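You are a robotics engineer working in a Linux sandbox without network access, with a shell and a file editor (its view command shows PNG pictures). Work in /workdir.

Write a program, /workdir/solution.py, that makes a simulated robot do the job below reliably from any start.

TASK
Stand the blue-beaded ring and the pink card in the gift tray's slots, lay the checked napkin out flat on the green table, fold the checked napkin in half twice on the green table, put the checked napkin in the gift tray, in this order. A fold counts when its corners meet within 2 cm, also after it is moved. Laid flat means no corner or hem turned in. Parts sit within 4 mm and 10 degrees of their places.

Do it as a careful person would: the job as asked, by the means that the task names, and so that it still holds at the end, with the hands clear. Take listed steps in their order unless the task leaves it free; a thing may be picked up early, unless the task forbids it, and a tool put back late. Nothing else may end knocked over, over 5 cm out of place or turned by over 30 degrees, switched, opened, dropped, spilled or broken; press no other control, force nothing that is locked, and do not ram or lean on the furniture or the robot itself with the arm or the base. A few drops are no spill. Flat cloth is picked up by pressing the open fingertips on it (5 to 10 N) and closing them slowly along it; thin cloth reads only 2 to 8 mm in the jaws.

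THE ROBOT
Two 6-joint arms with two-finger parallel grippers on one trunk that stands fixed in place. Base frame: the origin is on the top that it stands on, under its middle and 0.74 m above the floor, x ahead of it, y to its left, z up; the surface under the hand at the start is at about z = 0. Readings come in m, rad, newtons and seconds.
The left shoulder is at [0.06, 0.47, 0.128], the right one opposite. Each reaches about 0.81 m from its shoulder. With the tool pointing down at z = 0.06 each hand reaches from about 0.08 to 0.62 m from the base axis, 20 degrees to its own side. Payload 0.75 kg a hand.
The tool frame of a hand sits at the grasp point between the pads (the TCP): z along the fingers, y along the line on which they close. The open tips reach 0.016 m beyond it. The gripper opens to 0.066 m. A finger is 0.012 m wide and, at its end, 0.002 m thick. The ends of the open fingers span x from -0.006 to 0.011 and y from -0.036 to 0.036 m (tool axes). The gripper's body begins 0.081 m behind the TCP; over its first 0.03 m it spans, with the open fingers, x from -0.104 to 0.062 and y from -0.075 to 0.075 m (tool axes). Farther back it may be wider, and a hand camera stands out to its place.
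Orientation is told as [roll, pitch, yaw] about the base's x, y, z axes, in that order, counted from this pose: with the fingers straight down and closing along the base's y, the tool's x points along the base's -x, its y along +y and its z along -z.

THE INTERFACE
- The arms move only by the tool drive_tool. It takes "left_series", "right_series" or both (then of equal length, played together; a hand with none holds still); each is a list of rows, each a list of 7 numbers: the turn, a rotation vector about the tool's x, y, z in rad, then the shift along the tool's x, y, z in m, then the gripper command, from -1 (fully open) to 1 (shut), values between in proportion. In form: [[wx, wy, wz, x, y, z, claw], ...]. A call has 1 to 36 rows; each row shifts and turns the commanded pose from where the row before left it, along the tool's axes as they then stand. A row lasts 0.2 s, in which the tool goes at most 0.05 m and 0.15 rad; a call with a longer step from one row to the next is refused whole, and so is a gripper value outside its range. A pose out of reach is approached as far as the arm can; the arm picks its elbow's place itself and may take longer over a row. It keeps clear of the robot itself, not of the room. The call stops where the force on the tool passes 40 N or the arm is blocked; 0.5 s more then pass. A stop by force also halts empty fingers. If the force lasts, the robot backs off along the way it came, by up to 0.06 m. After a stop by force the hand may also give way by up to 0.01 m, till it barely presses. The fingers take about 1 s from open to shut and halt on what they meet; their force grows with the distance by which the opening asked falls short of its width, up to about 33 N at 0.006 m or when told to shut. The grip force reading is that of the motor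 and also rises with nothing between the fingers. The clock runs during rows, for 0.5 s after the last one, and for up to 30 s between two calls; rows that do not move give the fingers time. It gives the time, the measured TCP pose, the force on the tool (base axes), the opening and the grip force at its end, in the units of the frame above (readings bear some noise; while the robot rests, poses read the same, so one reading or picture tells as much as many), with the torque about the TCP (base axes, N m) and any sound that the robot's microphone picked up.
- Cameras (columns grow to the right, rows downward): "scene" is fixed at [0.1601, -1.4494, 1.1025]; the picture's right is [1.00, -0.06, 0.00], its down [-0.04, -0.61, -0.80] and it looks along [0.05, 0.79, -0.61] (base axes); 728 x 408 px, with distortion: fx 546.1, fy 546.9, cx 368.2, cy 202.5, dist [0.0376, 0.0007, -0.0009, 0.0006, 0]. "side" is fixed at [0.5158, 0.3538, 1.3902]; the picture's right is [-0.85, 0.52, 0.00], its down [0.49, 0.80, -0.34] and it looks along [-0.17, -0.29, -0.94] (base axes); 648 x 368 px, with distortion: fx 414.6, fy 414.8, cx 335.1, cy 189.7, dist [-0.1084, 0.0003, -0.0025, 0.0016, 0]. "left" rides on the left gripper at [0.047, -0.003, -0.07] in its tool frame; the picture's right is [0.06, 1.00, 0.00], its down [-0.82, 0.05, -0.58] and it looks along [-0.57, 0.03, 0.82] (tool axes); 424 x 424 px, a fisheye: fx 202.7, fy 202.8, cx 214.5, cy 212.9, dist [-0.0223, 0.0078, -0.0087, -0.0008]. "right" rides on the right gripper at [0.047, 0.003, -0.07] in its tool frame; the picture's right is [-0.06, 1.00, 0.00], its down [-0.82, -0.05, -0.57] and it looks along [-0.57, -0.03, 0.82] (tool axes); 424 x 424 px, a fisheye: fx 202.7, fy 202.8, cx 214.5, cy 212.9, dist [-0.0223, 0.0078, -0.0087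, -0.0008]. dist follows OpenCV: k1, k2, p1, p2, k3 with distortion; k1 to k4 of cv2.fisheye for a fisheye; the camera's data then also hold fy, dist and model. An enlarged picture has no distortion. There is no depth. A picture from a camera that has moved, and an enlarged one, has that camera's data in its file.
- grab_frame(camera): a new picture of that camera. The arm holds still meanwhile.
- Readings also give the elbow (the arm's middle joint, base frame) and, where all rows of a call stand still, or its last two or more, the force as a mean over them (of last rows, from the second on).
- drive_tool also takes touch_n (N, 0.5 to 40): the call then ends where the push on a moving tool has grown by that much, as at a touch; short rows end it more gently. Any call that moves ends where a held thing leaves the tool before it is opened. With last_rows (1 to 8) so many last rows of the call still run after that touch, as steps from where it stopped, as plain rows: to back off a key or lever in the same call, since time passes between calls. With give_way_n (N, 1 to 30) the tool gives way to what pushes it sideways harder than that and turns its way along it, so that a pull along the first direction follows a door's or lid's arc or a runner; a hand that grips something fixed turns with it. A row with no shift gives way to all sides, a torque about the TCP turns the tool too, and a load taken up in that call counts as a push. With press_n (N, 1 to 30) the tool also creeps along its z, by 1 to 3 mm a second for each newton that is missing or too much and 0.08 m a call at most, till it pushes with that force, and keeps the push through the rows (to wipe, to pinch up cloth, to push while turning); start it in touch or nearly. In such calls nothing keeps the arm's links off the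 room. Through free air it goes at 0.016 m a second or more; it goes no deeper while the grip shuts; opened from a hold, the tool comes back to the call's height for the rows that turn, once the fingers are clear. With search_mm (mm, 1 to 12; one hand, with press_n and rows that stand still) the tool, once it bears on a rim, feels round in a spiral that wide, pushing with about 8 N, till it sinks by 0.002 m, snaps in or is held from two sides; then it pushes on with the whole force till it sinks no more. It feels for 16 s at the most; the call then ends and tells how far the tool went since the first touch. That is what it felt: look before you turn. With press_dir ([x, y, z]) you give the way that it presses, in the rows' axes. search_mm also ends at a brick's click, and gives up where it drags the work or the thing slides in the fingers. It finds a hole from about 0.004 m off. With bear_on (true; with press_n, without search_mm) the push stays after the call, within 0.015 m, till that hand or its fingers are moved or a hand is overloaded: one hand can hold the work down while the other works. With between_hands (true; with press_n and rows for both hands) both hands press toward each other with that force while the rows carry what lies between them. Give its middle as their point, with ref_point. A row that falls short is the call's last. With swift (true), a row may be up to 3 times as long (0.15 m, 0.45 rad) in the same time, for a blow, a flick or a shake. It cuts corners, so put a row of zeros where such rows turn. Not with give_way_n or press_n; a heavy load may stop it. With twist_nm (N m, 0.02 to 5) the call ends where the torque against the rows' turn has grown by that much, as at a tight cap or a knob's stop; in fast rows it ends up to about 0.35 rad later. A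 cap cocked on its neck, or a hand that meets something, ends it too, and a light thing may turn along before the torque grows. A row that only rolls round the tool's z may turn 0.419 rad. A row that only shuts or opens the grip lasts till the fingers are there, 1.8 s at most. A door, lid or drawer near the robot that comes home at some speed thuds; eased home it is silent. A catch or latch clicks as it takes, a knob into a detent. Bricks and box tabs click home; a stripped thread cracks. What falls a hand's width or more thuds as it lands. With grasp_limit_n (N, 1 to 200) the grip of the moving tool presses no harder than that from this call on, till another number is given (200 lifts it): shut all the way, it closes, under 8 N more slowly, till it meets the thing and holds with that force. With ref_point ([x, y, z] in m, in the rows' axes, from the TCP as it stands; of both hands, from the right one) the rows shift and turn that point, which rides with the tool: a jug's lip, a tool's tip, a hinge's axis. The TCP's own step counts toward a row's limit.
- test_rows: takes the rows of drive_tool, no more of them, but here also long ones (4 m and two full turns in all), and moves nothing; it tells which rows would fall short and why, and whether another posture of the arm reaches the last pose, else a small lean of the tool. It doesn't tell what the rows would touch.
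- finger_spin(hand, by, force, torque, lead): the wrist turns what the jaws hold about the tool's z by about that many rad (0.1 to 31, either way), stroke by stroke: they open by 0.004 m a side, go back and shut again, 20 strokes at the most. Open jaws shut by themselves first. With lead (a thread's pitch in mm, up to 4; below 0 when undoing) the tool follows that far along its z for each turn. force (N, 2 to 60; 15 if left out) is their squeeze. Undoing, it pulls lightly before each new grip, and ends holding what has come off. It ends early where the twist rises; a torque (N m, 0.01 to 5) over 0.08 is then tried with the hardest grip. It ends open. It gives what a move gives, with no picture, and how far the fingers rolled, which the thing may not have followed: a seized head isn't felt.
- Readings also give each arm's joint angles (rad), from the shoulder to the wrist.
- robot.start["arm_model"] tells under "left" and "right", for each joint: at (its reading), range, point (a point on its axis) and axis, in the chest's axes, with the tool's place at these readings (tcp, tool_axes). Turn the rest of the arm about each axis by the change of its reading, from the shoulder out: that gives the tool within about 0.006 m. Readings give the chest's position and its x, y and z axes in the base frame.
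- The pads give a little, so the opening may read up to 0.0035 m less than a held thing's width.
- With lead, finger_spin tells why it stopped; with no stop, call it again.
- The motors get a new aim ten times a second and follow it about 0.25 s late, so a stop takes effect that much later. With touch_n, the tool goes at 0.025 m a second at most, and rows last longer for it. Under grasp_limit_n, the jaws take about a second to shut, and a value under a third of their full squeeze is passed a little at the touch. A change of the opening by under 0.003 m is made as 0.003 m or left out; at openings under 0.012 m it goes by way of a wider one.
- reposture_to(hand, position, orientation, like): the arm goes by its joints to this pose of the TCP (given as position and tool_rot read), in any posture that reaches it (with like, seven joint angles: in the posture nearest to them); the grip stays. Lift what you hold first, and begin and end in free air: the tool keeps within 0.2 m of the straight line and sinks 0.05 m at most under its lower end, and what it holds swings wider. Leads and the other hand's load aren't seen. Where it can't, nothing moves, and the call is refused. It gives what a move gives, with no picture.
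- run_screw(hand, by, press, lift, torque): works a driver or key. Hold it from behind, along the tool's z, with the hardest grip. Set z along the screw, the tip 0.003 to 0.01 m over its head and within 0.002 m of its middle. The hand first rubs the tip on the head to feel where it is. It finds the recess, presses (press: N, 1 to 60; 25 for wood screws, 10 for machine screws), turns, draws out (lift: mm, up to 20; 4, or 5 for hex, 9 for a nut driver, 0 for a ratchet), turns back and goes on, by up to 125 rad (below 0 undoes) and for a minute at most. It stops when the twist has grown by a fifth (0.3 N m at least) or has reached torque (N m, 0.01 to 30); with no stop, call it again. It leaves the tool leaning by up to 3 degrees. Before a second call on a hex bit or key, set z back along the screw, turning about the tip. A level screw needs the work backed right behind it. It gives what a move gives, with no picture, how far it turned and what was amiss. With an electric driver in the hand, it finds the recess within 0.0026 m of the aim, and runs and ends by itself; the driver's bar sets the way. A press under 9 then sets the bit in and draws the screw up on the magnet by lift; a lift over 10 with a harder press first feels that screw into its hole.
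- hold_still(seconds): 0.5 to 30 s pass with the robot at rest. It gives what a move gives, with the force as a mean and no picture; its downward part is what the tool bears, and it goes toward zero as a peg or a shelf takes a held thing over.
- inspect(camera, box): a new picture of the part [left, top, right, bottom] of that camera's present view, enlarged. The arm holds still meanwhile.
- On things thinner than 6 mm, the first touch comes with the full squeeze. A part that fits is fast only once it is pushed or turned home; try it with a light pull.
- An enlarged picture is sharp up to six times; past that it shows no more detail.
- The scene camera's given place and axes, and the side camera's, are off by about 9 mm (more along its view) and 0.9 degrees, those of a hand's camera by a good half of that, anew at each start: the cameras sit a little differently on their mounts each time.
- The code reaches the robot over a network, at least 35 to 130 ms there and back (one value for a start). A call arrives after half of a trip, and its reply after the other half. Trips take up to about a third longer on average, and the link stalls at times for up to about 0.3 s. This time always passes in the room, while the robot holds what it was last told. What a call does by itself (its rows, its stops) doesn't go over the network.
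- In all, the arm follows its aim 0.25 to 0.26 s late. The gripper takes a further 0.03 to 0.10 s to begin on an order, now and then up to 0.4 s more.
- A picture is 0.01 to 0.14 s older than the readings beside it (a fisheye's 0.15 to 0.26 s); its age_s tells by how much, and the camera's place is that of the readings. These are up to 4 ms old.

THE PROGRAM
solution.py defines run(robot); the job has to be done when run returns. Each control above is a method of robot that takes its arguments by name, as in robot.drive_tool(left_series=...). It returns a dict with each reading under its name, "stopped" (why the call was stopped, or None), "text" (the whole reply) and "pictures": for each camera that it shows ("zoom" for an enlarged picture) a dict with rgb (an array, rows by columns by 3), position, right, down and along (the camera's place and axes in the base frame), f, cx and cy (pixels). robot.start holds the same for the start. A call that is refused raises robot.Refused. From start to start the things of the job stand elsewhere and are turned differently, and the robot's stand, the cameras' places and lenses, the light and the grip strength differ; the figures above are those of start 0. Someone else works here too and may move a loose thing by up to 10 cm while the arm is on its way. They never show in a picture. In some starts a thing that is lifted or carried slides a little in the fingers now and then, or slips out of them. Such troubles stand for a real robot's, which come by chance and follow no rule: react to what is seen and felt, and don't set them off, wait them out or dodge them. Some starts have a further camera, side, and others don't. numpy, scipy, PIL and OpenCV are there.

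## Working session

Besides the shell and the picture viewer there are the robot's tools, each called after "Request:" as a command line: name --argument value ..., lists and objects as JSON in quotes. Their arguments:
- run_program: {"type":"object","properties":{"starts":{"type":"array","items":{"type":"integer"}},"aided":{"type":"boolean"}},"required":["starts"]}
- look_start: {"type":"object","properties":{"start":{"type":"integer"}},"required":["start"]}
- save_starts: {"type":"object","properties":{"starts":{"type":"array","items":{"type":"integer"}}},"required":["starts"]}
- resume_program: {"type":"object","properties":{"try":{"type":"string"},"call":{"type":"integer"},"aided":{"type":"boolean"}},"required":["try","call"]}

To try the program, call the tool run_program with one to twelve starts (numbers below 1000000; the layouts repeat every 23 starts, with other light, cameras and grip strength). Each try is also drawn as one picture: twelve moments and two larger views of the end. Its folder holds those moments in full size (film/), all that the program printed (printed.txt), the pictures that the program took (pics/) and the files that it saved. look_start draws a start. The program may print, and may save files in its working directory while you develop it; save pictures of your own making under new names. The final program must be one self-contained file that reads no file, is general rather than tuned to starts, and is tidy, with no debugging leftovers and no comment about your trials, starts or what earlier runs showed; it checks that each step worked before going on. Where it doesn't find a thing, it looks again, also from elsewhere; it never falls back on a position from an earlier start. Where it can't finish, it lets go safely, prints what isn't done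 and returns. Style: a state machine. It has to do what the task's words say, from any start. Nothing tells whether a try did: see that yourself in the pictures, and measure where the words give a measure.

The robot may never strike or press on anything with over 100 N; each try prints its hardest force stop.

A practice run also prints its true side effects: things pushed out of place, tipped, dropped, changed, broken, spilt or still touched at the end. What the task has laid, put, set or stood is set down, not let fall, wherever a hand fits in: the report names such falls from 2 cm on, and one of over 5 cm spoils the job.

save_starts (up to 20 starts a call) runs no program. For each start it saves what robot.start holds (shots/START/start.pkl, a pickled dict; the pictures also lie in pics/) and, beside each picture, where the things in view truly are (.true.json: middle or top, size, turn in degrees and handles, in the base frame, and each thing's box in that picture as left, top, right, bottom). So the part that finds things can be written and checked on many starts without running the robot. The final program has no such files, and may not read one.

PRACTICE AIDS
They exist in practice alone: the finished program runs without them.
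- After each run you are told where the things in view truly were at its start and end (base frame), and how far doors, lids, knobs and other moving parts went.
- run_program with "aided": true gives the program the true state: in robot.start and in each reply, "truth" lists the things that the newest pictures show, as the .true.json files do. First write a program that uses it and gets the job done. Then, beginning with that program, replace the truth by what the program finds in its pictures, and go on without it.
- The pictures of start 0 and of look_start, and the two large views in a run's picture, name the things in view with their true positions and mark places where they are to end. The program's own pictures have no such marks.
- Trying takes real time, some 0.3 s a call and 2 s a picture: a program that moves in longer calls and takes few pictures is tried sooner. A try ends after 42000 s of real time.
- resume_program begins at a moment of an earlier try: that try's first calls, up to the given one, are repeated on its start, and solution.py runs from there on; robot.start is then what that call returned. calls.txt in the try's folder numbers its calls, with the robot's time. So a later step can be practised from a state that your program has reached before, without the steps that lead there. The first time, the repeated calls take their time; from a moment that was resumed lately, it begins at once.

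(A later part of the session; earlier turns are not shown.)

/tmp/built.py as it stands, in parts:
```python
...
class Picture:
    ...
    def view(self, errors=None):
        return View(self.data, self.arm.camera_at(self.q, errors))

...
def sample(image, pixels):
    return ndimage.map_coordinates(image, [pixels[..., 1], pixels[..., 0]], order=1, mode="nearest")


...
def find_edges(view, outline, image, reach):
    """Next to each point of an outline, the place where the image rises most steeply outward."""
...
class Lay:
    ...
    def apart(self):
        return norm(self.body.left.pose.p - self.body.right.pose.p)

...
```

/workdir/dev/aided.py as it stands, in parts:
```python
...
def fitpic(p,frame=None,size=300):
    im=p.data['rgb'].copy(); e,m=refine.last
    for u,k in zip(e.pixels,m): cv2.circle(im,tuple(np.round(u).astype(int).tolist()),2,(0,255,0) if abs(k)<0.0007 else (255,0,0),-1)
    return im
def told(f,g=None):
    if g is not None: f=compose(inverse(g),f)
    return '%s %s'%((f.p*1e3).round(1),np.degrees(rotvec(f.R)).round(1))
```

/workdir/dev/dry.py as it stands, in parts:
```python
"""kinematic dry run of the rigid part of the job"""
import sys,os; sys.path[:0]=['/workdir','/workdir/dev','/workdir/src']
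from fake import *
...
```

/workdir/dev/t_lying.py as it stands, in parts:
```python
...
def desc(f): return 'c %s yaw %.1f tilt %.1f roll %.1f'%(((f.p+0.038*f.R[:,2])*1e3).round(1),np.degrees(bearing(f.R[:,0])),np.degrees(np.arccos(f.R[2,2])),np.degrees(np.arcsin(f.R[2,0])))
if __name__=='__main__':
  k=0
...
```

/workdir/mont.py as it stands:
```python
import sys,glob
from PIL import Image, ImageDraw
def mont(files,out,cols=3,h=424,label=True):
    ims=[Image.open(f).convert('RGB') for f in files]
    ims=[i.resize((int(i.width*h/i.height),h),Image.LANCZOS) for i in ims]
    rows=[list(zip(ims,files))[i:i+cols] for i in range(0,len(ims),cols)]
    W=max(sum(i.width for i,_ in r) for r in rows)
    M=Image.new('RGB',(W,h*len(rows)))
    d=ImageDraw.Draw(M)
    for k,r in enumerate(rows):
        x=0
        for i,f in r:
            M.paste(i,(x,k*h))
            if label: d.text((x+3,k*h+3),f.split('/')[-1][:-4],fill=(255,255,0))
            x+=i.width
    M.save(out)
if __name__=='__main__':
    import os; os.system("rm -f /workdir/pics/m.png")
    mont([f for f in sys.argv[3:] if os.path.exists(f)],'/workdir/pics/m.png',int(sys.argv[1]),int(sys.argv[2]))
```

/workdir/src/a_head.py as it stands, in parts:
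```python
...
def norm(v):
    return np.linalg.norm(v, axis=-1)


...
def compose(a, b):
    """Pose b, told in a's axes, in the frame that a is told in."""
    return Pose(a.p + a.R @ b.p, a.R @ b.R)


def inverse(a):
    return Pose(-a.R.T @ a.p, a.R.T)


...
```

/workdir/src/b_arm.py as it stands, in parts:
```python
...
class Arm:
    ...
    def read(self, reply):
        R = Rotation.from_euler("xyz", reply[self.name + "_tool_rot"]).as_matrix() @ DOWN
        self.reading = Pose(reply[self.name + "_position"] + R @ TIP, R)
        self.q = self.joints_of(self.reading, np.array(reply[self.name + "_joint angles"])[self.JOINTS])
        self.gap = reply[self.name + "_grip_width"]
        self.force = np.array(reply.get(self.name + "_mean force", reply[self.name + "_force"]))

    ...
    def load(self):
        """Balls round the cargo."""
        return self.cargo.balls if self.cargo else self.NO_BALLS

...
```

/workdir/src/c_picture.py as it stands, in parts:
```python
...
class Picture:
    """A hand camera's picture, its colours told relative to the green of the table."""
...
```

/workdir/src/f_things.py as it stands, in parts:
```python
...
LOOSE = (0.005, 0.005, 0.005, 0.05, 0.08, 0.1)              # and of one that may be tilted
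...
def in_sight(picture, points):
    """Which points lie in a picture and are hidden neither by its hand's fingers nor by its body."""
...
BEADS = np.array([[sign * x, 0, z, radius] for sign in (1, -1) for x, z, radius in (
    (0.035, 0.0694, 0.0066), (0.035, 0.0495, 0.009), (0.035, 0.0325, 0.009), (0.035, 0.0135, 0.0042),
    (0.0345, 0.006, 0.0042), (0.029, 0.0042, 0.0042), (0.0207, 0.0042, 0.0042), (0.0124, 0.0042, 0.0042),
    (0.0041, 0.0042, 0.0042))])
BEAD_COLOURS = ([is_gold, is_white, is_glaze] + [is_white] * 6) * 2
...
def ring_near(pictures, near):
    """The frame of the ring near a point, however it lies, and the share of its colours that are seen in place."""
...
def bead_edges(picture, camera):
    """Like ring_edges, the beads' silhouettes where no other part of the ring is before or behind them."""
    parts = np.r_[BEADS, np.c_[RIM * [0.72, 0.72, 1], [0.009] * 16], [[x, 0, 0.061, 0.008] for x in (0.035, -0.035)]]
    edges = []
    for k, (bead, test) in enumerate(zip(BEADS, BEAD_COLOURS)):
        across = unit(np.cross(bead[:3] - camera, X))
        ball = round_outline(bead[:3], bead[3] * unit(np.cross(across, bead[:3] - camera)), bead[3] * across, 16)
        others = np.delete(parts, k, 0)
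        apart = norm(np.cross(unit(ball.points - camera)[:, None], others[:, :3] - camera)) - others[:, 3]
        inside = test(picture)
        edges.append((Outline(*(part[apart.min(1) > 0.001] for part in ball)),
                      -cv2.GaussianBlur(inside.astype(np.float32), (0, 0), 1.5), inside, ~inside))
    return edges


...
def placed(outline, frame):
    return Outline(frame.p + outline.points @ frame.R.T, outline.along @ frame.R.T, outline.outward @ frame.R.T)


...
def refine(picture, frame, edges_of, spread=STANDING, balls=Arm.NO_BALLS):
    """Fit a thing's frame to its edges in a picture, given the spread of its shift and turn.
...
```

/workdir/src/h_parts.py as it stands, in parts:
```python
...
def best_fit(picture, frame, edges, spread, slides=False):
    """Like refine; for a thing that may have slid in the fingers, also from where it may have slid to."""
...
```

```bash
cd /workdir; for s in 16 18 6 13; do echo "=== $s"; cut -c1-200 runs/030_start$s/out.txt | head -34; done
```

```text
=== 16
0 t0 == survey
  calibrated [-0.0157  0.738   0.6317  0.0889  0.6213] [ 0.3219 -0.3354 -0.0128] 0.1957522100990588
26 t36 == ring
 28 fit l ring [ 1.  -1.3  1.4] [-0.   0.   0.8] q0.92 | ring [129 232  38] y-4 t0
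 30 fit l ring [-0.2  0.3 -0.3] [-0.   0.  -0.4] q0.97 | ring [129 232  38] y-4 t0
 31 at [ 0.2 -0.4 -0.6] [-0.   0.1  0. ]
 32 gripped 0.0515 lean 5
ring: the grasp of the ring missed
   at take:243<bring:296<<genexpr>:95<ring:95
34 t63 == ring
 38 any ring [127.9 217.2   5.2] [ -64.5  -13.8 -120.8] 0.48 | ring [129 232  38] y-4 t0
 40 fit l fallen ring [-1.8 -6.5  6.3] [-8.9  1.1 -0.4] q0.21 | fallen ring [129 232  38] y-4 t0
ring: the fallen ring is not where it was
   at take:233<bring:296<<genexpr>:90<ring:90
42 t79 == ring
 46 any ring [121.  218.6  12.6] [ -66.5   -9.7 -114.8] 0.48 | ring [129 232  38] y-4 t0
 48 fit l fallen ring [-4.6 -8.4 -3.2] [-3.6  2.8  0.3] q0.16 | fallen ring [129 232  38] y-4 t0
ring: the fallen ring is not where it was
   at take:233<bring:296<<genexpr>:90<ring:90
50 t98 == ring
 54 any ring [124.6 249.8  16.7] [20.7 58.7 -5.9] 0.52 | ring [129 232  38] y-4 t0
 56 fit l fallen ring [-2.7 -1.9  5.3] [-0.9 -7.5 -2.3] q0.10 | fallen ring [129 232  38] y-4 t0
ring: the fallen ring is not where it was
   at take:233<bring:296<<genexpr>:90<ring:90
56 t113 == ring
 60 any ring [121.1 224.   11.1] [ 79.5   7.4 131.7] 0.51 | ring [129 232  38] y-4 t0
 62 fit l fallen ring [11.5  0.3 -6.1] [ 3.1 -1.9 22.2] q0.22 | fallen ring [129 232  38] y-4 t0
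ring: the fallen ring is not where it was
   at take:233<bring:296<<genexpr>:90<ring:90
64 t130 == ring
 68 any ring [124.9 219.9  10.9] [ -65.7   -9.  -124.3] 0.5 | ring [129 232  38] y-4 t0
 70 fit l fallen ring [-3.8 -6.4 -1.7] [1.5 3.9 1.3] q0.17 | fallen ring [129 232  38] y-4 t0
ring: the fallen ring is not where it was
   at take:233<bring:296<<genexpr>:90<ring:90
=== 18
0 t0 == survey
  calibrated [-0.0113  0.747   0.585   0.0812  0.6696] [ 0.3315 -0.3799 -0.0091] 0.25184089694236483
26 t33 == ring
 28 fit l ring [-2.9  7.4  2.9] [-0.   0.  -9.4] q0.94 | ring [115 335  38] y-174 t0
 30 fit l ring [-0.1 -0.1 -0.9] [-0.  -0.  -0.1] q0.90 | ring [115 335  38] y-174 t0
 31 at [-0.3  0.4 -0.1] [ 0.1  0.2 -0.2]
 32 gripped 0.0553 lean 39
 33 fit l ring [-1.5  0.5  1.1] [0.  1.2 0.2] q0.88 | ring [115 335  38] y-174 t0
 35 fit l ring [ 1.3  0.4 -0.9] [ 0.4 -1.1 -0.1] q0.76 | ring [256 -62  49] y-90 t1
 38 down [258.5 -56.6   0.4] [ 0.3  0.1 89.7]
40 t74 == ring
 42 fit r ring [0. 0. 0.] [0. 0. 0.] q0.00 | ring [325 -97  18] y-70 t67
ring: the ring is not where it was
   at take:233<slot_in:418<ring:93
42 t79 == ring
 46 any ring [359.8 -82.6   4.8] [ 51.1 -39.4 -61.8] 0.64 | ring [325 -97  18] y-70 t67
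 48 fit r fallen ring [ 4.9 -2.5 -3.1] [ 6.5  2.1 -2.6] q0.34 | fallen ring [325 -97  18] y-70 t67
 50 fit r fallen ring [ 0.5 -0.6  0.4] [ 1.4  0.9 -0.8] q0.38 | fallen ring [325 -97  18] y-70 t67
 51 at [0.2 0.1 0.2] [ 0.  -0.1  0.1]
 52 gripped 0.016 lean 41
 53 fit r fallen ring [1.2 3.2 4.1] [2.  0.6 4.8] q0.46 | fallen ring [ 325 -101   19] y-67 t69
 55 fit r fallen ring [1.3 3.1 0.7] [ 8.8  2.7 -3.3] q0.29 | fallen ring [259 -65  45] y-178 t2
ring: the fallen ring is not in the hand as it was grasped
   at check_cargo:254<bring:298<<genexpr>:90<ring:90
 58 down [261.8 -60.6   2. ] [  0.1  -0.  179.6]
62 t118 == ring
 66 any ring [228.2 -68.5  31.5] [14.8 83.4 70. ] 0.45 | ring [261 -63  38] y-179 t0
 68 fit r fallen ring [ 0.1  4.  -1.2] [ 9.5 -0.7 -4.7] q0.21 | fallen ring [261 -63  38] y-179 t0
ring: the fallen ring is not where it was
   at take:233<bring:296<<genexpr>:90<ring:90
68 t128 == ring
 72 any ring [265.1 -65.9  -7.8] [ -4.8   2.9 178.4] 0.45 | ring [261 -63  38] y-179 t0
 74 fit r ring [ 1.9 -4.5 -0.3] [-0. -0.  2.] q0.93 | ring [261 -63  38] y-179 t0
 76 fit r ring [ 0.1  1.  -0. ] [-0.  -0.   0.1] q0.95 | ring [261 -63  38] y-179 t0
=== 6
0 t0 == survey
  calibrated [-0.      0.7402  0.6318  0.0851  0.6211] [ 0.3302 -0.3299  0.0022] 0.17410580541923104
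26 t34 == ring
 28 fit l ring [2.1 2.4 0.8] [-0.  -0.   4.6] q0.90 | ring [127 292  38] y159 t0
 30 fit l ring [-0.7  0.5 -0.2] [-0.  0.  0.] q0.90 | ring [127 292  38] y159 t0
 31 at [-0.1  1.2 -0.4] [-0.   0.2  0.4]
 32 gripped 0.0513 lean 9
ring: the grasp of the ring missed
   at take:243<bring:296<<genexpr>:95<ring:95
34 t63 == ring
 38 any ring [105.7 314.1  31.1] [36.8 66.3 26.5] 0.55 | ring [127 292  38] y159 t0
 40 fit l fallen ring [-5.   5.5 -2.1] [10.4  3.7 -4.9] q0.17 | fallen ring [127 292  38] y159 t0
ring: the fallen ring is not where it was
   at take:233<bring:296<<genexpr>:90<ring:90
40 t73 == ring
 44 any ring [119.  322.5  20.3] [37.5 64.9 -3.3] 0.56 | ring [127 292  38] y159 t0
 46 fit l fallen ring [ 3.9 -5.6 -0.6] [ -0.9  -6.8 -16.4] q0.11 | fallen ring [127 292  38] y159 t0
ring: the fallen ring is not where it was
   at take:233<bring:296<<genexpr>:90<ring:90
46 t84 == ring
 50 any ring [111.7 316.6  24.3] [36.6 65.3 18.1] 0.55 | ring [127 292  38] y159 t0
 52 fit l fallen ring [ 1.8 -9.  -5.8] [-1.2 10.4 -4. ] q0.16 | fallen ring [127 292  38] y159 t0
ring: the fallen ring is not where it was
   at take:233<bring:296<<genexpr>:90<ring:90
52 t95 == ring
 56 any ring [130.1 254.4  15.4] [  84.4  -90.2 -123.6] 0.56 | ring [127 292  38] y159 t0
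ring: the fallen ring is out of reach
   at ring:91
56 t102 == ring
 60 any ring [118.8 311.3  20.8] [31.3 61.5  2.1] 0.53 | ring [127 292  38] y159 t0
 62 fit l fallen ring [-4.7  0.5 -4.3] [  6.4  10.3 -11.2] q0.16 | fallen ring [127 292  38] y159 t0
ring: the fallen ring is not where it was
   at take:233<bring:296<<genexpr>:90<ring:90
62 t119 == ring
=== 13
0 t0 == survey
  calibrated [-0.0034  0.748   0.6341  0.0854  0.6234] [ 0.3344 -0.3312  0.0007] 0.23645525354463648
26 t33 == ring
 28 fit r ring [-4.5 -1.2  3.2] [ 0.  -0.   0.9] q0.93 | ring [105 123  38] y71 t0
 30 fit r ring [-0.1 -0.  -0.2] [ 0.  -0.   0.1] q0.94 | ring [105 123  38] y71 t0
 31 at [-0.4  0.7 -1.7] [-0.2 -0.4 -0.1]
 32 gripped 0.0521 lean 9
ring: the grasp of the ring missed
   at take:243<slot_in:418<ring:93
34 t63 == ring
 38 any ring [ 97.7 102.8  11.8] [-37.2  75.3 114.4] 0.36 | ring [105 123  38] y71 t0
 38 any ring [110.2 151.5  36.9] [ 65.9 -53.7  15. ] 0.38 | ring [105 123  38] y71 t0
 38 any ring [84.9 98.1 35.5] [-31.1  95.9  99. ] 0.37 | ring [105 123  38] y71 t0
 40 any ring [84.9 98.1 35.5] [-31.1  95.9  99. ] 0.37 | ring [105 123  38] y71 t0
 40 any ring [124.7 146.9  25.4] [ 47.9 -56.7  -2.3] 0.38 | ring [105 123  38] y71 t0
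 40 any ring [99.3 96.2 33.4] [-32.9  86.7 125. ] 0.34 | ring [105 123  38] y71 t0
 42 any ring [100.5  97.8  36.9] [-36.8  89.3 119. ] 0.29 | ring [105 123  38] y71 t0
 42 any ring [112.6 148.4  34.2] [ 60.3 -54.9  13.1] 0.3 | ring [105 123  38] y71 t0
 44 any ring [87.6 98.  37. ] [-33.3  92.8 101.6] 0.31 | ring [105 123  38] y71 t0
 44 any ring [112.6 148.4  34.2] [ 60.3 -54.9  13.1] 0.3 | ring [105 123  38] y71 t0
 44 any ring [86.2 97.9 33.4] [-31.5  94.2 103.5] 0.31 | ring [105 123  38] y71 t0
 44 any ring [98.8 97.3 33.1] [-34.9  88.1 119. ] 0.34 | ring [105 123  38] y71 t0
 44 any ring [87.6 98.  37. ] [-33.3  92.8 101.6] 0.31 | ring [105 123  38] y71 t0
 44 any ring [112.6 148.4  34.2] [ 60.3 -54.9  13.1] 0.3 | ring [105 123  38] y71 t0
 44 any ring [86.2 97.9 33.4] [-31.5  94.2 103.5] 0.31 | ring [105 123  38] y71 t0
 44 any ring [98.8 97.3 33.1] [-34.9  88.1 119. ] 0.34 | ring [105 123  38] y71 t0
 44 any ring [87.6 98.  37. ] [-33.3  92.8 101.6] 0.31 | ring [105 123  38] y71 t0
 44 any ring [112.6 148.4  34.2] [ 60.3 -54.9  13.1] 0.3 | ring [105 123  38] y71 t0
 44 any ring [86.2 97.9 33.4] [-31.5  94.2 103.5] 0.31 | ring [105 123  38] y71 t0
 44 any ring [98.8 97.3 33.1] [-34.9  88.1 119. ] 0.34 | ring [105 123  38] y71 t0
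 46 any ring [133.7 127.6  40. ] [-14.5 -66.7 -47.6] 0.26 | ring [105 123  38] y71 t0
 46 any ring [98.8 97.3 33.1] [-34.9  88.1 119. ] 0.34 | ring [105 123  38] y71 t0
 46 any ring [117.1  99.5  13.7] [ -53.3  -75.3 -133.2] 0.2 | ring [105 123  38] y71 t0
 46 any ring [122.8  94.8  21.4] [ -45.7  -87.9 -141.4] 0.2 | ring [105 123  38] y71 t0
```

```bash
cd /workdir && sed -n 34,75p runs/030_start18/out.txt | cut -c1-180; ls runs/030_start18/v/*.png | head -30; python mont.py 4 380 $(ls runs/030_start18/v/*.png | head -12)
```

```text
 76 fit r ring [ 0.1  1.  -0. ] [-0.  -0.   0.1] q0.95 | ring [261 -63  38] y-179 t0
 77 at [-0.5  0.4 -0.1] [-0.2 -0.   0.2]
 78 gripped 0.0519 lean 4
ring: the grasp of the ring missed
   at take:243<slot_in:418<ring:93
80 t146 == ring
 84 any ring [268.8 -53.3 -12.5] [ -5.2 -10.1 174.3] 0.44 | ring [261 -63  38] y-179 t0
 86 fit r ring [ 4.6  9.5 -0.2] [-0.  -0.   6.1] q0.87 | ring [261 -63  38] y-179 t0
 88 fit r ring [ 0.3  0.1 -0.2] [-0.  -0.   0.1] q0.97 | ring [261 -63  38] y-179 t0
 89 at [ 0.8  0.6 -0.4] [-0.  -0.1 -0. ]
 90 gripped 0.0513 lean 4
ring: the grasp of the ring missed
   at take:243<slot_in:418<ring:93
92 t164 == ring
 96 any ring [269.  -55.7 -12.6] [ -6.1  -6.9 174.1] 0.44 | ring [261 -64  38] y-179 t0
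 98 fit r ring [ 4.9  7.7 -0.1] [-0.  -0.   6.5] q0.87 | ring [261 -64  38] y-179 t0
 100 fit r ring [-0.   0.3 -0.3] [-0. -0.  0.] q0.97 | ring [261 -64  38] y-179 t0
 101 at [0.1 0.4 0. ] [0.3 0.2 0. ]
 102 gripped 0.0515 lean 4
ring: the grasp of the ring missed
   at take:243<slot_in:418<ring:93
104 t182 == ring
 108 any ring [269.1 -51.7 -11.7] [ -5.2 -11.4 174.4] 0.45 | ring [261 -63  38] y-179 t0
 110 fit r ring [ 4.8 11.  -0.3] [-0.  -0.   6.1] q0.88 | ring [261 -63  38] y-179 t0
 112 fit r ring [-0.   0.2  0.1] [-0. -0.  0.] q0.97 | ring [261 -63  38] y-179 t0
 113 at [-0.1  1.1  0.4] [ 0.1 -0.1 -0.1]
 114 gripped 0.0517 lean 4
ring: the grasp of the ring missed
   at take:243<slot_in:418<ring:93
116 t202 == ring
 120 any ring [279.2 -56.  -25.1] [  4.  -13.8   0.6] 0.45 | ring [261 -63  38] y-179 t0
 122 fit r ring [-16.7  -5.8   1.1] [-0.  -0.  -1.2] q0.62 | ring [261 -63  38] y-179 t0
 124 fit r ring [ 0.8 -0.5 -1.2] [0.  0.  1.8] q0.97 | ring [261 -63  38] y-179 t0
 125 at [ 0.5  0.7 -0.1] [0.  0.3 0.1]
 126 gripped 0.0515 lean 5
ring: the grasp of the ring missed
   at take:243<slot_in:418<ring:93
128 t220 == ring
 132 any ring [269.3 -49.9 -13. ] [ -4.5 -14.2 175.7] 0.44 | ring [261 -63  38] y-179 t0
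 134 fit r ring [ 5.2 12.9 -0.4] [-0.  -0.   4.6] q0.87 | ring [261 -63  38] y-179 t0
 136 fit r ring [-0.   0.4 -0.1] [-0. -0.  0.] q0.95 | ring [261 -63  38] y-179 t0
 137 at [-0.7  0.3  0. ] [ 0.   0.1 -0. ]
runs/030_start18/v/028_ring_left.png
runs/030_start18/v/030_ring_left.png
runs/030_start18/v/033_ring_left.png
runs/030_start18/v/035_ring_left.png
runs/030_start18/v/042_ring_right.png
runs/030_start18/v/048_fallenring_right.png
runs/030_start18/v/050_fallenring_right.png
runs/030_start18/v/053_fallenring_right.png
runs/030_start18/v/055_fallenring_right.png
runs/030_start18/v/068_fallenring_right.png
runs/030_start18/v/074_ring_right.png
runs/030_start18/v/076_ring_right.png
runs/030_start18/v/086_ring_right.png
runs/030_start18/v/088_ring_right.png
runs/030_start18/v/098_ring_right.png
runs/030_start18/v/100_ring_right.png
runs/030_start18/v/110_ring_right.png
runs/030_start18/v/112_ring_right.png
runs/030_start18/v/122_ring_right.png
runs/030_start18/v/124_ring_right.png
runs/030_start18/v/134_ring_right.png
runs/030_start18/v/136_ring_right.png
runs/030_start18/v/146_ring_right.png
runs/030_start18/v/156_fallenring_right.png
runs/030_start18/v/164_ring_right.png
runs/030_start18/v/166_ring_right.png
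```

View /workdir/pics/m.png

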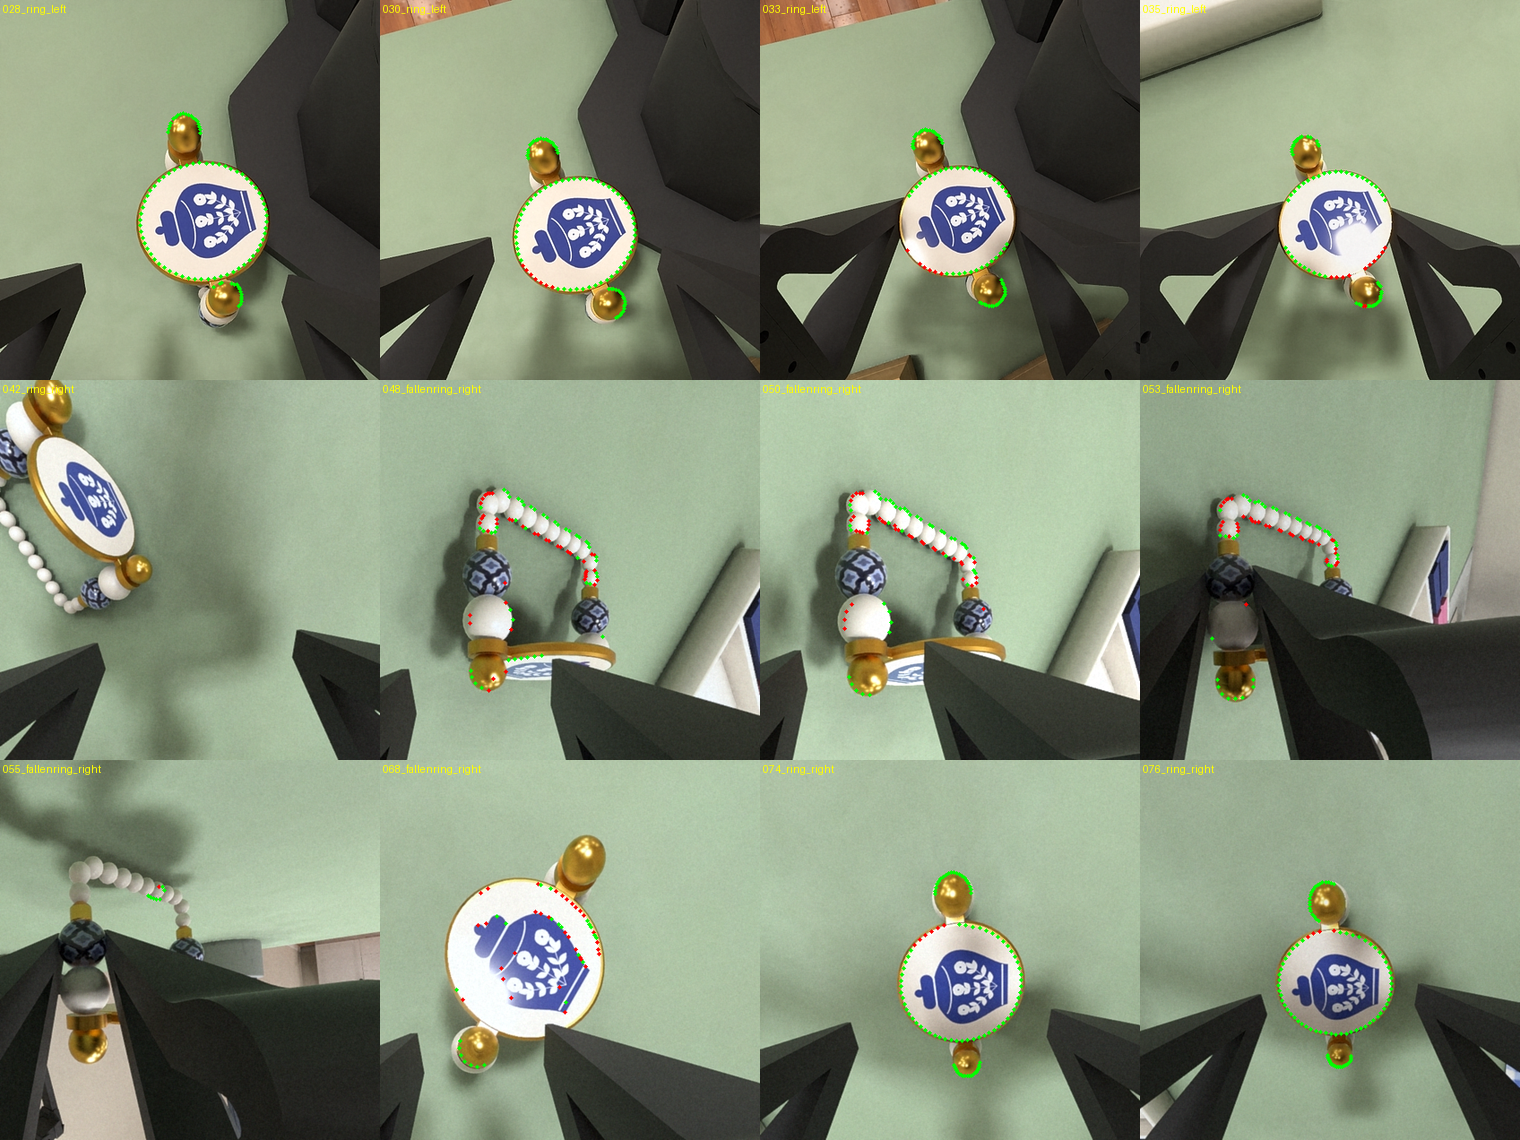

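```bash
cd /workdir && sed -n 1,127p src/c_picture.py; cat > /tmp/t_b.py <<'EOF'
import sys; sys.path[:0]=['/workdir','/workdir/dev','/workdir/src']
from job import *
def loadfit(f):
    b,name,an,data,q,w,f0,f1,T=pickle.load(open(f,'rb')); a=getattr(b,an); a.q=q; a.gap=w
    return b,name,Picture(a,data,b.greens[a]),f0,f1,T
if __name__=='__main__':
    rows=[]
    for n in (48,53,55):
        b,name,p,f0,f1,T=loadfit(f'/workdir/runs/030_start18/v/{n:03d}_fit.pkl')
        g=lambda v,lo,hi: np.repeat(np.clip((v-lo)/(hi-lo)*255,0,255).astype(np.uint8)[...,None],3,-1)
        rows.append(np.hstack([cv2.resize(x,(380,380)) for x in (p.data['rgb'],g(p.red,-0.1,0.4),g(p.blue,-0.5,0.5),g(p.light,0,1.5))]))
    cv2.imwrite('/workdir/pics/m.png',np.vstack(rows)[...,::-1])
EOF
cd dev; python /tmp/t_b.py
```

```text
from b_arm import *

# ---------------------------------------------------------------------------- pictures


class View:
    """A hand camera's lens at a pose: maps between points and pixels."""

    def __init__(self, data, pose):
        self.p, self.R = pose
        self.focal = np.array([data["f"], data.get("fy", data["f"])])
        self.centre = np.array([data["cx"], data["cy"]])
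        self.fisheye = data["dist"] if data.get("model") == "fisheye" else None

    def stretch(self, angle):
        k, a = self.fisheye, np.minimum(angle * angle, 1.7)
        return 1 + a * (k[0] + a * (k[1] + a * (k[2] + a * k[3])))

    def project(self, points):
        c = (np.asarray(points, float) - self.p) @ self.R
        if self.fisheye is None:
            return c[..., :2] / np.maximum(c[..., 2:], 1e-6) * self.focal + self.centre
        angle = np.arctan2(norm(c[..., :2]), c[..., 2])
        return unit(c[..., :2]) * (angle * self.stretch(angle))[..., None] * self.focal + self.centre

    def rays(self, pixels):
        xy = (np.asarray(pixels, float) - self.centre) / self.focal
        if self.fisheye is None:
            return unit(np.concatenate([xy, np.ones_like(xy[..., :1])], -1)) @ self.R.T
        angle = radius = norm(xy)
        for _ in range(8):
            angle = radius / self.stretch(angle)
        return np.concatenate([unit(xy) * np.sin(angle)[..., None], np.cos(angle)[..., None]], -1) @ self.R.T

    def on_level(self, pixels, z):
        """Where the pixels' rays meet the level z; far away for rays that miss it."""
        rays = self.rays(pixels)
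        return self.p + rays * ((z - self.p[2]) / np.minimum(rays[..., 2], -1e-3))[..., None]


class Picture:
    """A hand camera's picture, its colours told relative to the green of the table."""

    def __init__(self, arm, data, green=None):
        self.arm, self.data, self.width = arm, data, arm.gap
        self.q = arm.joints_of(compose(camera_pose(data), inverse(arm.mount)), arm.q)
        rgb = ndimage.gaussian_filter(data["rgb"].astype(np.float32), (0.7, 0.7, 0)) + 2
        self.green = table_green(rgb) if green is None else green
        self.rgb = rgb / self.green.astype(np.float32)
        self.light = self.rgb[..., 1]
        self.red = np.log(self.rgb[..., 0] / self.light)
        self.blue = np.log(self.rgb[..., 2] / self.light)

    def view(self, errors=None):
        return View(self.data, self.arm.camera_at(self.q, errors))

    def view_from_tool(self, errors=None):
        return View(self.data, self.arm.mount_with(self.arm.errors if errors is None else errors))

    def shows(self, pixels):
        height, width = self.light.shape
        inside = (pixels > 3).all(-1) & (pixels < [width - 4, height - 4]).all(-1)
        if self.data.get("model") == "fisheye":
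            inside &= norm(pixels - [self.data["cx"], self.data["cy"]]) < 0.485 * width
        return inside


def table_green(rgb):
    rgb = rgb[::3, ::3].reshape(-1, 3)
    red, blue = np.log(rgb[:, 0] / rgb[:, 1]), np.log(rgb[:, 2] / rgb[:, 1])
    green = (rgb[:, 1] > 70) & (blue < -0.1) & (blue > -0.48) & (red > -0.25) & (red < -0.45 * blue - 0.1)
    return np.median(rgb[green if green.any() else slice(None)], axis=0)


def sample(image, pixels):
    return ndimage.map_coordinates(image, [pixels[..., 1], pixels[..., 0]], order=1, mode="nearest")


def pixels_of(mask):
    return np.argwhere(mask)[:, ::-1].astype(float)


def blobs(mask, least):
    """The connected parts of a mask with at least so many pixels, largest first."""
    labels, count = ndimage.label(mask)
    sizes = np.bincount(labels.ravel(), minlength=count + 1)[1:]
    return [labels == i + 1 for i in np.argsort(-sizes) if sizes[i] >= least]


Outline = namedtuple("Outline", "points along outward")


def straight_outline(a, b, outward, count, trim=0.08):
    t = np.linspace(trim, 1 - trim, count)[:, None]
    return Outline(a + (b - a) * t, np.tile(unit(b - a), (count, 1)), np.tile(outward, (count, 1)))


def joined(outlines):
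    return Outline(*(np.concatenate(part) for part in zip(*outlines)))


Edges = namedtuple("Edges", "pixels normals step")


def find_edges(view, outline, image, reach):
    """Next to each point of an outline, the place where the image rises most steeply outward."""
    start = view.project(outline.points)
    along = unit(view.project(outline.points + 1e-4 * outline.along) - start)
    normals = along[:, ::-1] * [-1, 1]
    normals *= np.sign(((view.project(outline.points + 1e-4 * outline.outward) - start) * normals).sum(1))[:, None]
    offsets = np.arange(-reach - 4, reach + 4.01, 0.5)
    profile = sample(image, start[:, None] + normals[:, None] * offsets[:, None])
    rise = profile[:, 6:] - profile[:, :-6]
    rows, best = np.arange(len(start))[:, None], np.argmax(rise[:, 5:-5], axis=1)[:, None] + 5
    around = np.arange(-5, 6)
    weights = np.maximum(rise[rows, best + around] - rise[rows, best] / 2, 0)
    offset = offsets[best[:, 0] + 3] + 0.5 * (weights @ around) / np.maximum(weights.sum(1), 1e-9)
    return Edges(start + normals * offset[:, None], normals, rise[rows, best][:, 0])


def edge_misses(view, points, edges):
    return ((view.project(points) - edges.pixels) * edges.normals).sum(1)


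def tempered(misses, tolerance):
    """Misses scaled down where they are far beyond a tolerance, so that strays count little in a fit."""
    return np.sign(misses) * tolerance * np.sqrt(np.log1p((misses / tolerance) ** 2))
```

View /workdir/pics/m.png

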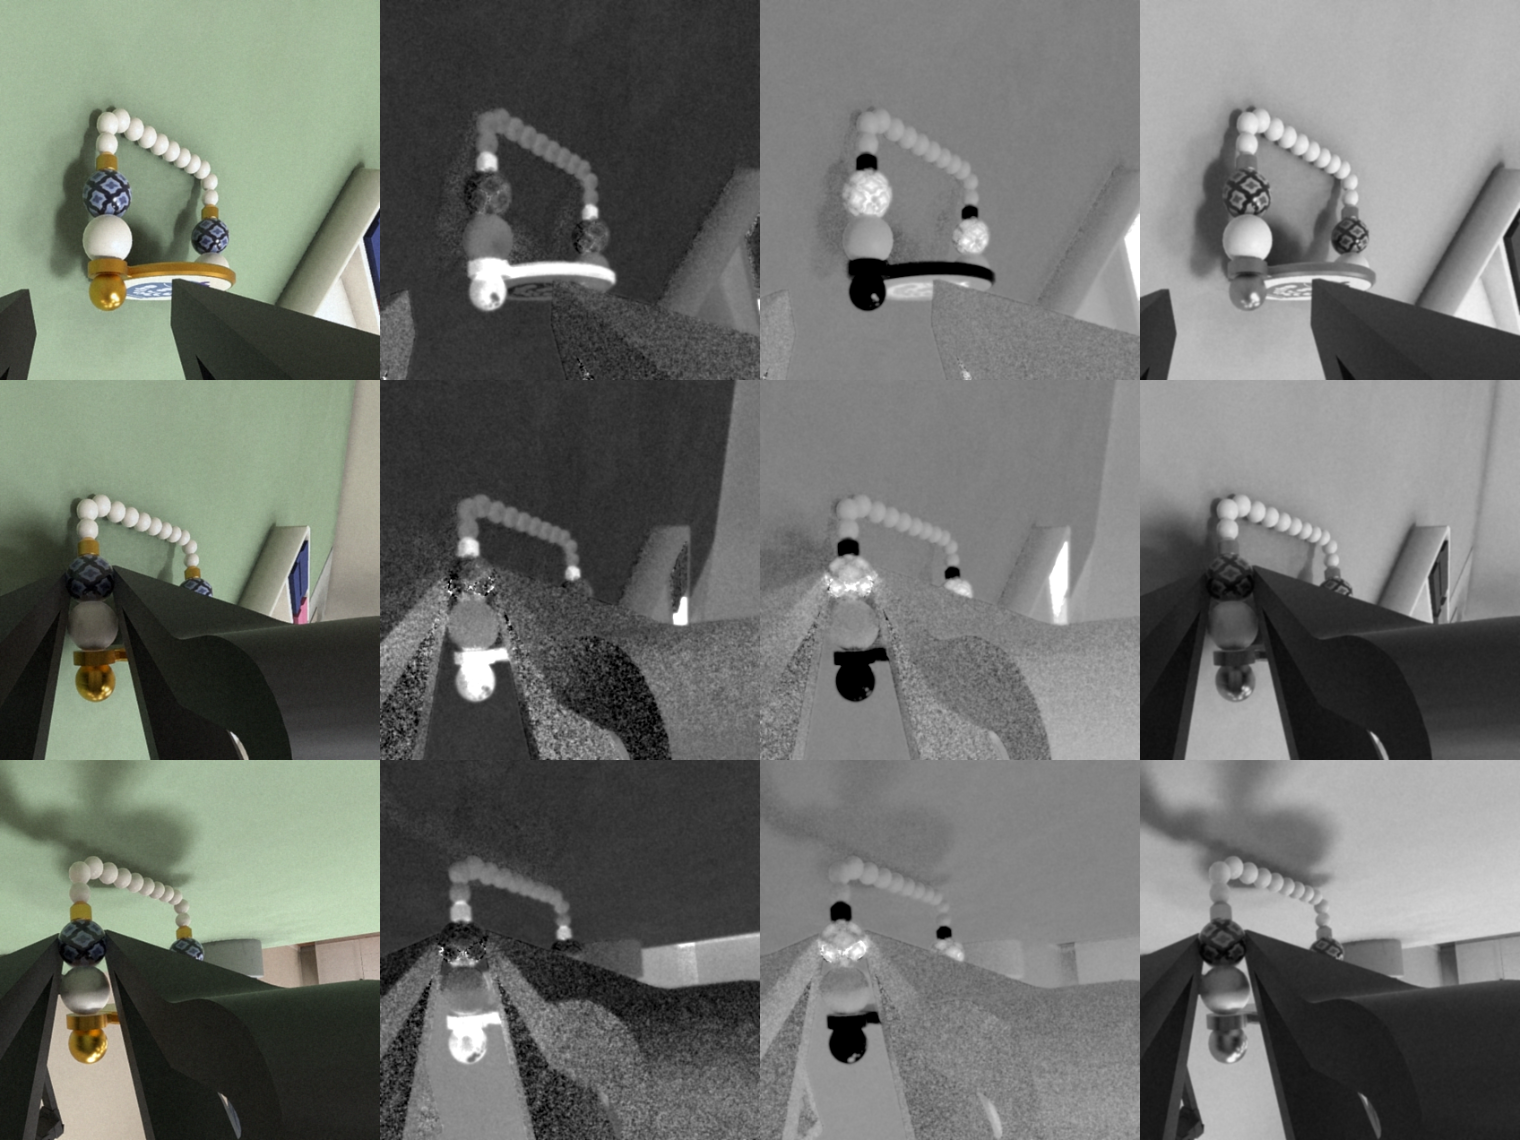

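```bash
cd /workdir && python - <<'EOF'
def sub(path,old,new,count=1):
    s=open(path).read(); assert old in s,(path,old); open(path,'w').write(s.replace(old,new,count))
sub('src/f_things.py','''    edges = []
    for k, (bead, test) in enumerate(zip(BEADS, BEAD_COLOURS)):''','''    pale = ndimage.gaussian_filter(picture.red + 0.5 * picture.blue, 1.0)
    tints = {is_white: pale / 0.17, is_glaze: picture.blue / 0.45, is_gold: picture.blue / -0.8}
    edges = []
    for k, (bead, colour) in enumerate(zip(BEADS, BEAD_COLOURS)):''')
sub('src/f_things.py','''        inside = test(picture)
        edges.append((Outline(*(part[apart.min(1) > 0.001] for part in ball)),
                      -cv2.GaussianBlur(inside.astype(np.float32), (0, 0), 1.5), inside, ~inside))''','''        tint = np.clip(tints[colour], 0, 1)
        edges.append((Outline(*(part[apart.min(1) > 0.001] for part in ball)), -0.5 * tint, tint > 0.5, tint < 0.5))''')
EOF
cat > /tmp/t_b2.py <<'EOF'
import sys; sys.path[:0]=['/tmp']
from t_b import *
ims=[]
for n in (48,50,53,55,68):
    b,name,p,f0,f1,T=loadfit(f'/workdir/runs/030_start18/v/{n:03d}_fit.pkl')
    t0=time.time(); f,q=best_fit(p,f0,fallen_ring_edges,LOOSE); print(n,told(f,f0),round(q,2),f.p.round(4),'tilt',np.degrees(np.arccos(f.R[2,2])).round(),round(time.time()-t0,2)); ims.append(cv2.resize(fitpic(p),(380,380)))
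for s in('027_start0','029_start8'):
    b,out,T=pickle.load(open(f'/workdir/runs/{s}/lying.pkl','rb')); pics=[]
    for an,data,q,w in out:
        a=getattr(b,an); a.q=q; a.gap=w; pics.append(Picture(a,data,b.greens[a]))
    c=np.array(T['blue-beaded ring']['centre']); f0,sc=ring_near(pics[::2][:3],c); print(s,sc,T['blue-beaded ring'])
    for p in pics[1::2]:
        f,q=best_fit(p,f0,fallen_ring_edges,LOOSE); print('  ',told(f,f0),round(q,2),'tilt',np.degrees(np.arccos(f.R[2,2])).round()); ims.append(cv2.resize(fitpic(p),(380,380)))
ims=ims[:12]; ims+=[ims[0]*0]*(-len(ims)%4)
cv2.imwrite('/workdir/pics/m.png',np.vstack([np.hstack(ims[i:i+4]) for i in range(0,len(ims),4)])[...,::-1])
EOF
cd dev; python /tmp/t_b2.py
```

```text
48 [ 4.2 -1.5 -2.2] [ 7.   2.1 -2.4] 0.41 [ 0.3624 -0.0862  0.0026] tilt 68.0 0.44
50 [-0.4  0.7  1.5] [ 0.5 -0.1  0.6] 0.5 [ 0.3617 -0.0868  0.0026] tilt 68.0 0.25
53 [0.5 4.1 4.6] [2.4 1.  5. ] 0.59 [ 0.3601 -0.0891  0.0064] tilt 71.0 0.25
55 [-1.7  2.2 -1.2] [0.7 0.9 0.6] 0.51 [ 0.2617 -0.0642  0.0077] tilt 2.0 0.29
68 [ 5.9 -2.  -2. ] [ 5.5 -1.9  2.8] 0.14 [ 0.2256 -0.066   0.026 ] tilt 82.0 0.31
027_start0 0.6237994569307228 {'name': 'blue-beaded ring', 'centre': [0.199, -0.138, 0.018], 'size': [0.088, 0.058, 0.076], 'yaw': 115.0, 'tilt': 67, 'foot_top_z': [-0.023, 0.06]}
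   [-0.2 -1.9  0.1] [ 2.1 -2.   3. ] 0.57 tilt 67.0
   [ 1.2 -2.  -1.3] [ 2.2 -2.3  1.2] 0.55 tilt 67.0
   [ 1.2 -1.9 -2.4] [ 2.5 -2.2  1.3] 0.78 tilt 67.0
   [ 0.1 -2.4 -1.1] [ 2.4 -2.   1.7] 0.61 tilt 67.0
029_start8 0.5282884890054331 {'name': 'blue-beaded ring', 'centre': [0.168, 0.207, 0.024], 'size': [0.088, 0.058, 0.076], 'yaw': -104.0, 'tilt': 78, 'foot_top_z': [-0.025, 0.073]}
   [-3.3  0.5  0.4] [ 1.1 -1.4  5.4] 0.59 tilt 76.0
   [-0.9  0.7  0.9] [ 2.5 -1.7  4.5] 0.58 tilt 77.0
   [-1.8  1.1  0.5] [ 3.  -1.5  4.7] 0.69 tilt 78.0
   [-3.2 -0.   1.5] [ 3.1 -1.1  4.5] 0.54 tilt 78.0
```

View /workdir/pics/m.png

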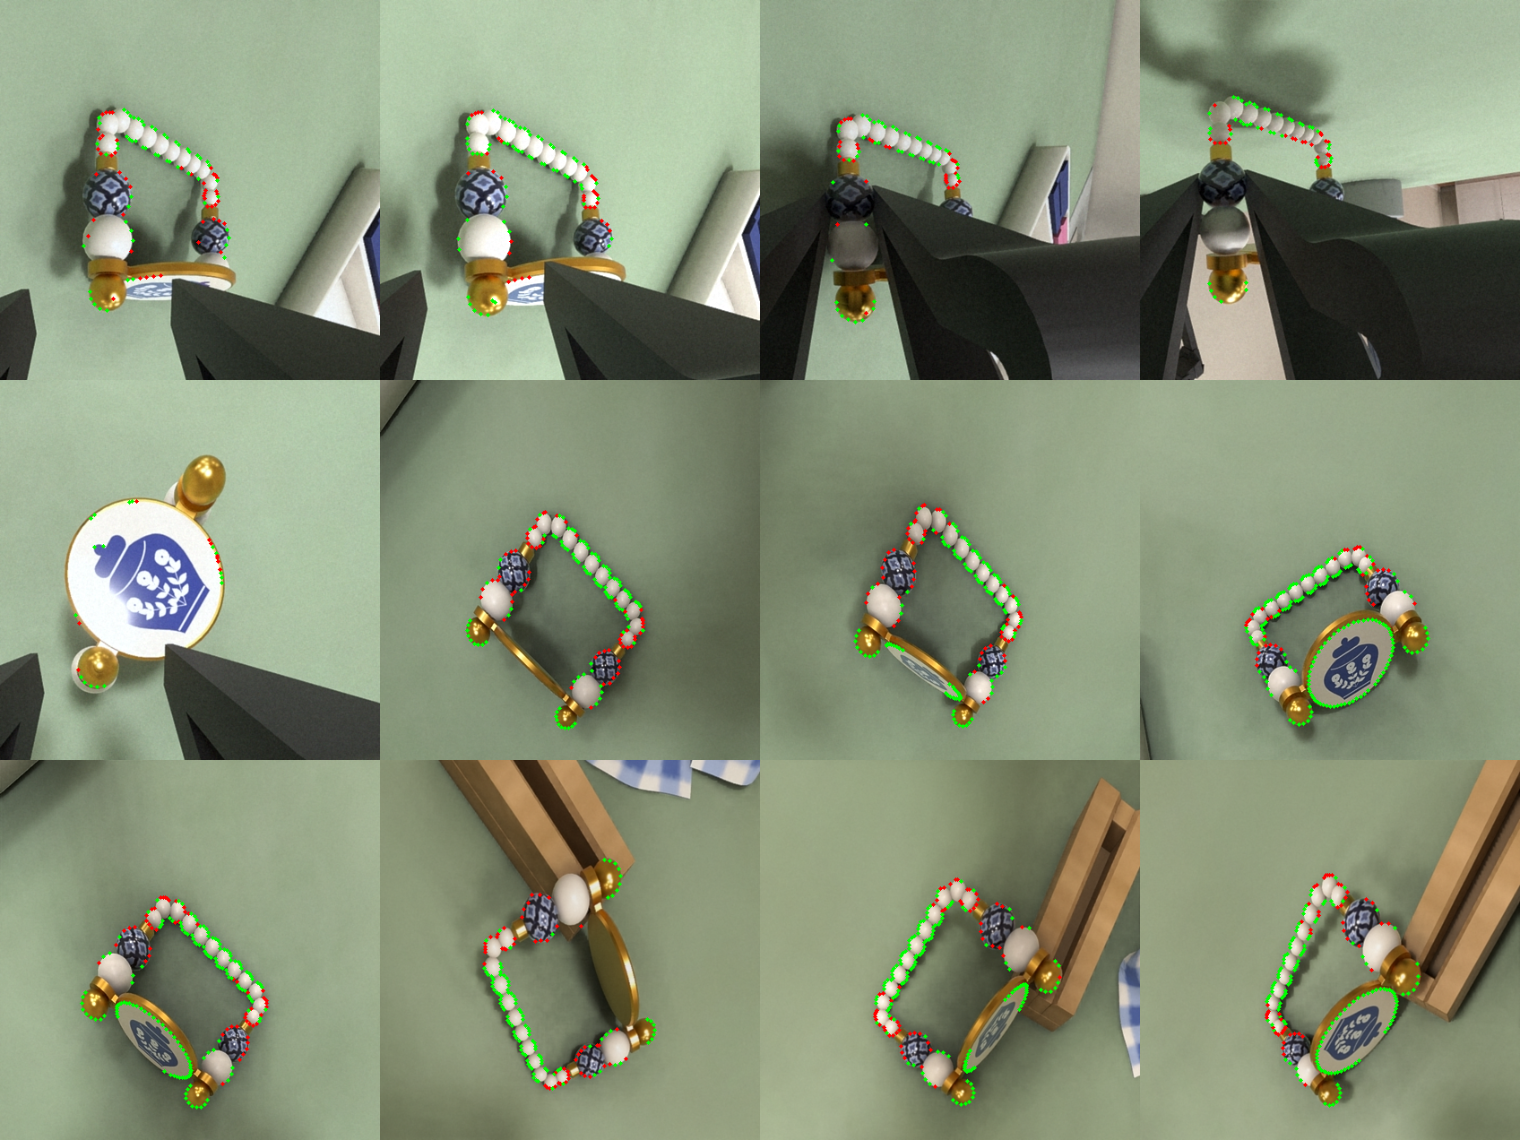

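```bash
cd /workdir/dev && cat > /tmp/t_b3.py <<'EOF'
import sys; sys.path[:0]=['/tmp']
from t_b import *
import f_things
cases=[]
for n in (48,50):
    b,name,p,f0,f1,T=loadfit(f'/workdir/runs/030_start18/v/{n:03d}_fit.pkl'); cases.append([p,f1])
for s in('027_start0','029_start8'):
    b,out,T=pickle.load(open(f'/workdir/runs/{s}/lying.pkl','rb')); pics=[]
    for an,data,q,w in out:
        a=getattr(b,an); a.q=q; a.gap=w; pics.append(Picture(a,data,b.greens[a]))
    c=np.array(T['blue-beaded ring']['centre']); f0,sc=ring_near(pics[::2][:3],c)
    cases+=[[p,f0] for p in pics[1::2]]
for it in range(4):
    obs=[]; qs=[]
    for c in cases:
        p=c[0]; c[1],q=refine(p,c[1],fallen_ring_edges,LOOSE); qs.append(round(q,2)); view=p.view(); f=c[1]
        cam=compose(inverse(f),Pose(view.p,view.R)).p; pixel=norm(f.p-view.p)/view.focal[0]
        for k,(o,image,ins,outs) in enumerate(bead_edges(p,cam)):
            if not len(o.points): continue
            e=find_edges(view,placed(o,f),image,round(0.002/pixel))
            ok=(e.step>0.08)&in_sight(p,placed(o,f).points)&(sample(ins*1.0,e.pixels-5*e.normals)>0.5)&(sample(outs*1.0,e.pixels+5*e.normals)>0.5)
            obs.append((k,cam,view.rays(e.pixels[ok])@f.R))
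    print(qs)
    def res(x):
        B=x.reshape(9,3); r=[]
        for k,cam,rays in obs:
            bx,bz,br=B[k%9]; r.append(norm(np.cross(rays,np.array([bx*(1 if k<9 else -1),0,bz])-cam))-br)
        return np.concatenate(r)
    x0=BEADS[:9][:,[0,2,3]].ravel().copy(); x=least_squares(res,x0,loss='soft_l1',f_scale=0.0003).x.reshape(9,3)
    x[0]=x0[:3]
    for k in range(18): BEADS[k]=[x[k%9,0]*(1 if k<9 else -1),0,x[k%9,1],x[k%9,2]]
print(x.round(4).tolist())
EOF
python /tmp/t_b3.py
```

```text
[np.float64(0.42), np.float64(0.5), np.float64(0.57), np.float64(0.55), np.float64(0.78), np.float64(0.61), np.float64(0.59), np.float64(0.58), np.float64(0.69), np.float64(0.54)]
[np.float64(0.67), np.float64(0.71), np.float64(0.94), np.float64(0.8), np.float64(0.92), np.float64(0.87), np.float64(0.87), np.float64(0.8), np.float64(0.9), np.float64(0.77)]
[np.float64(0.65), np.float64(0.71), np.float64(0.95), np.float64(0.81), np.float64(0.93), np.float64(0.88), np.float64(0.88), np.float64(0.8), np.float64(0.91), np.float64(0.76)]
[np.float64(0.66), np.float64(0.69), np.float64(0.95), np.float64(0.81), np.float64(0.93), np.float64(0.88), np.float64(0.88), np.float64(0.81), np.float64(0.91), np.float64(0.76)]
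[[0.035, 0.0694, 0.0066], [0.035, 0.0507, 0.0092], [0.0352, 0.0342, 0.0083], [0.035, 0.0154, 0.0041], [0.0345, 0.008, 0.0041], [0.028, 0.0041, 0.0041], [0.0201, 0.004, 0.0041], [0.012, 0.004, 0.0041], [0.004, 0.004, 0.0041]]
```

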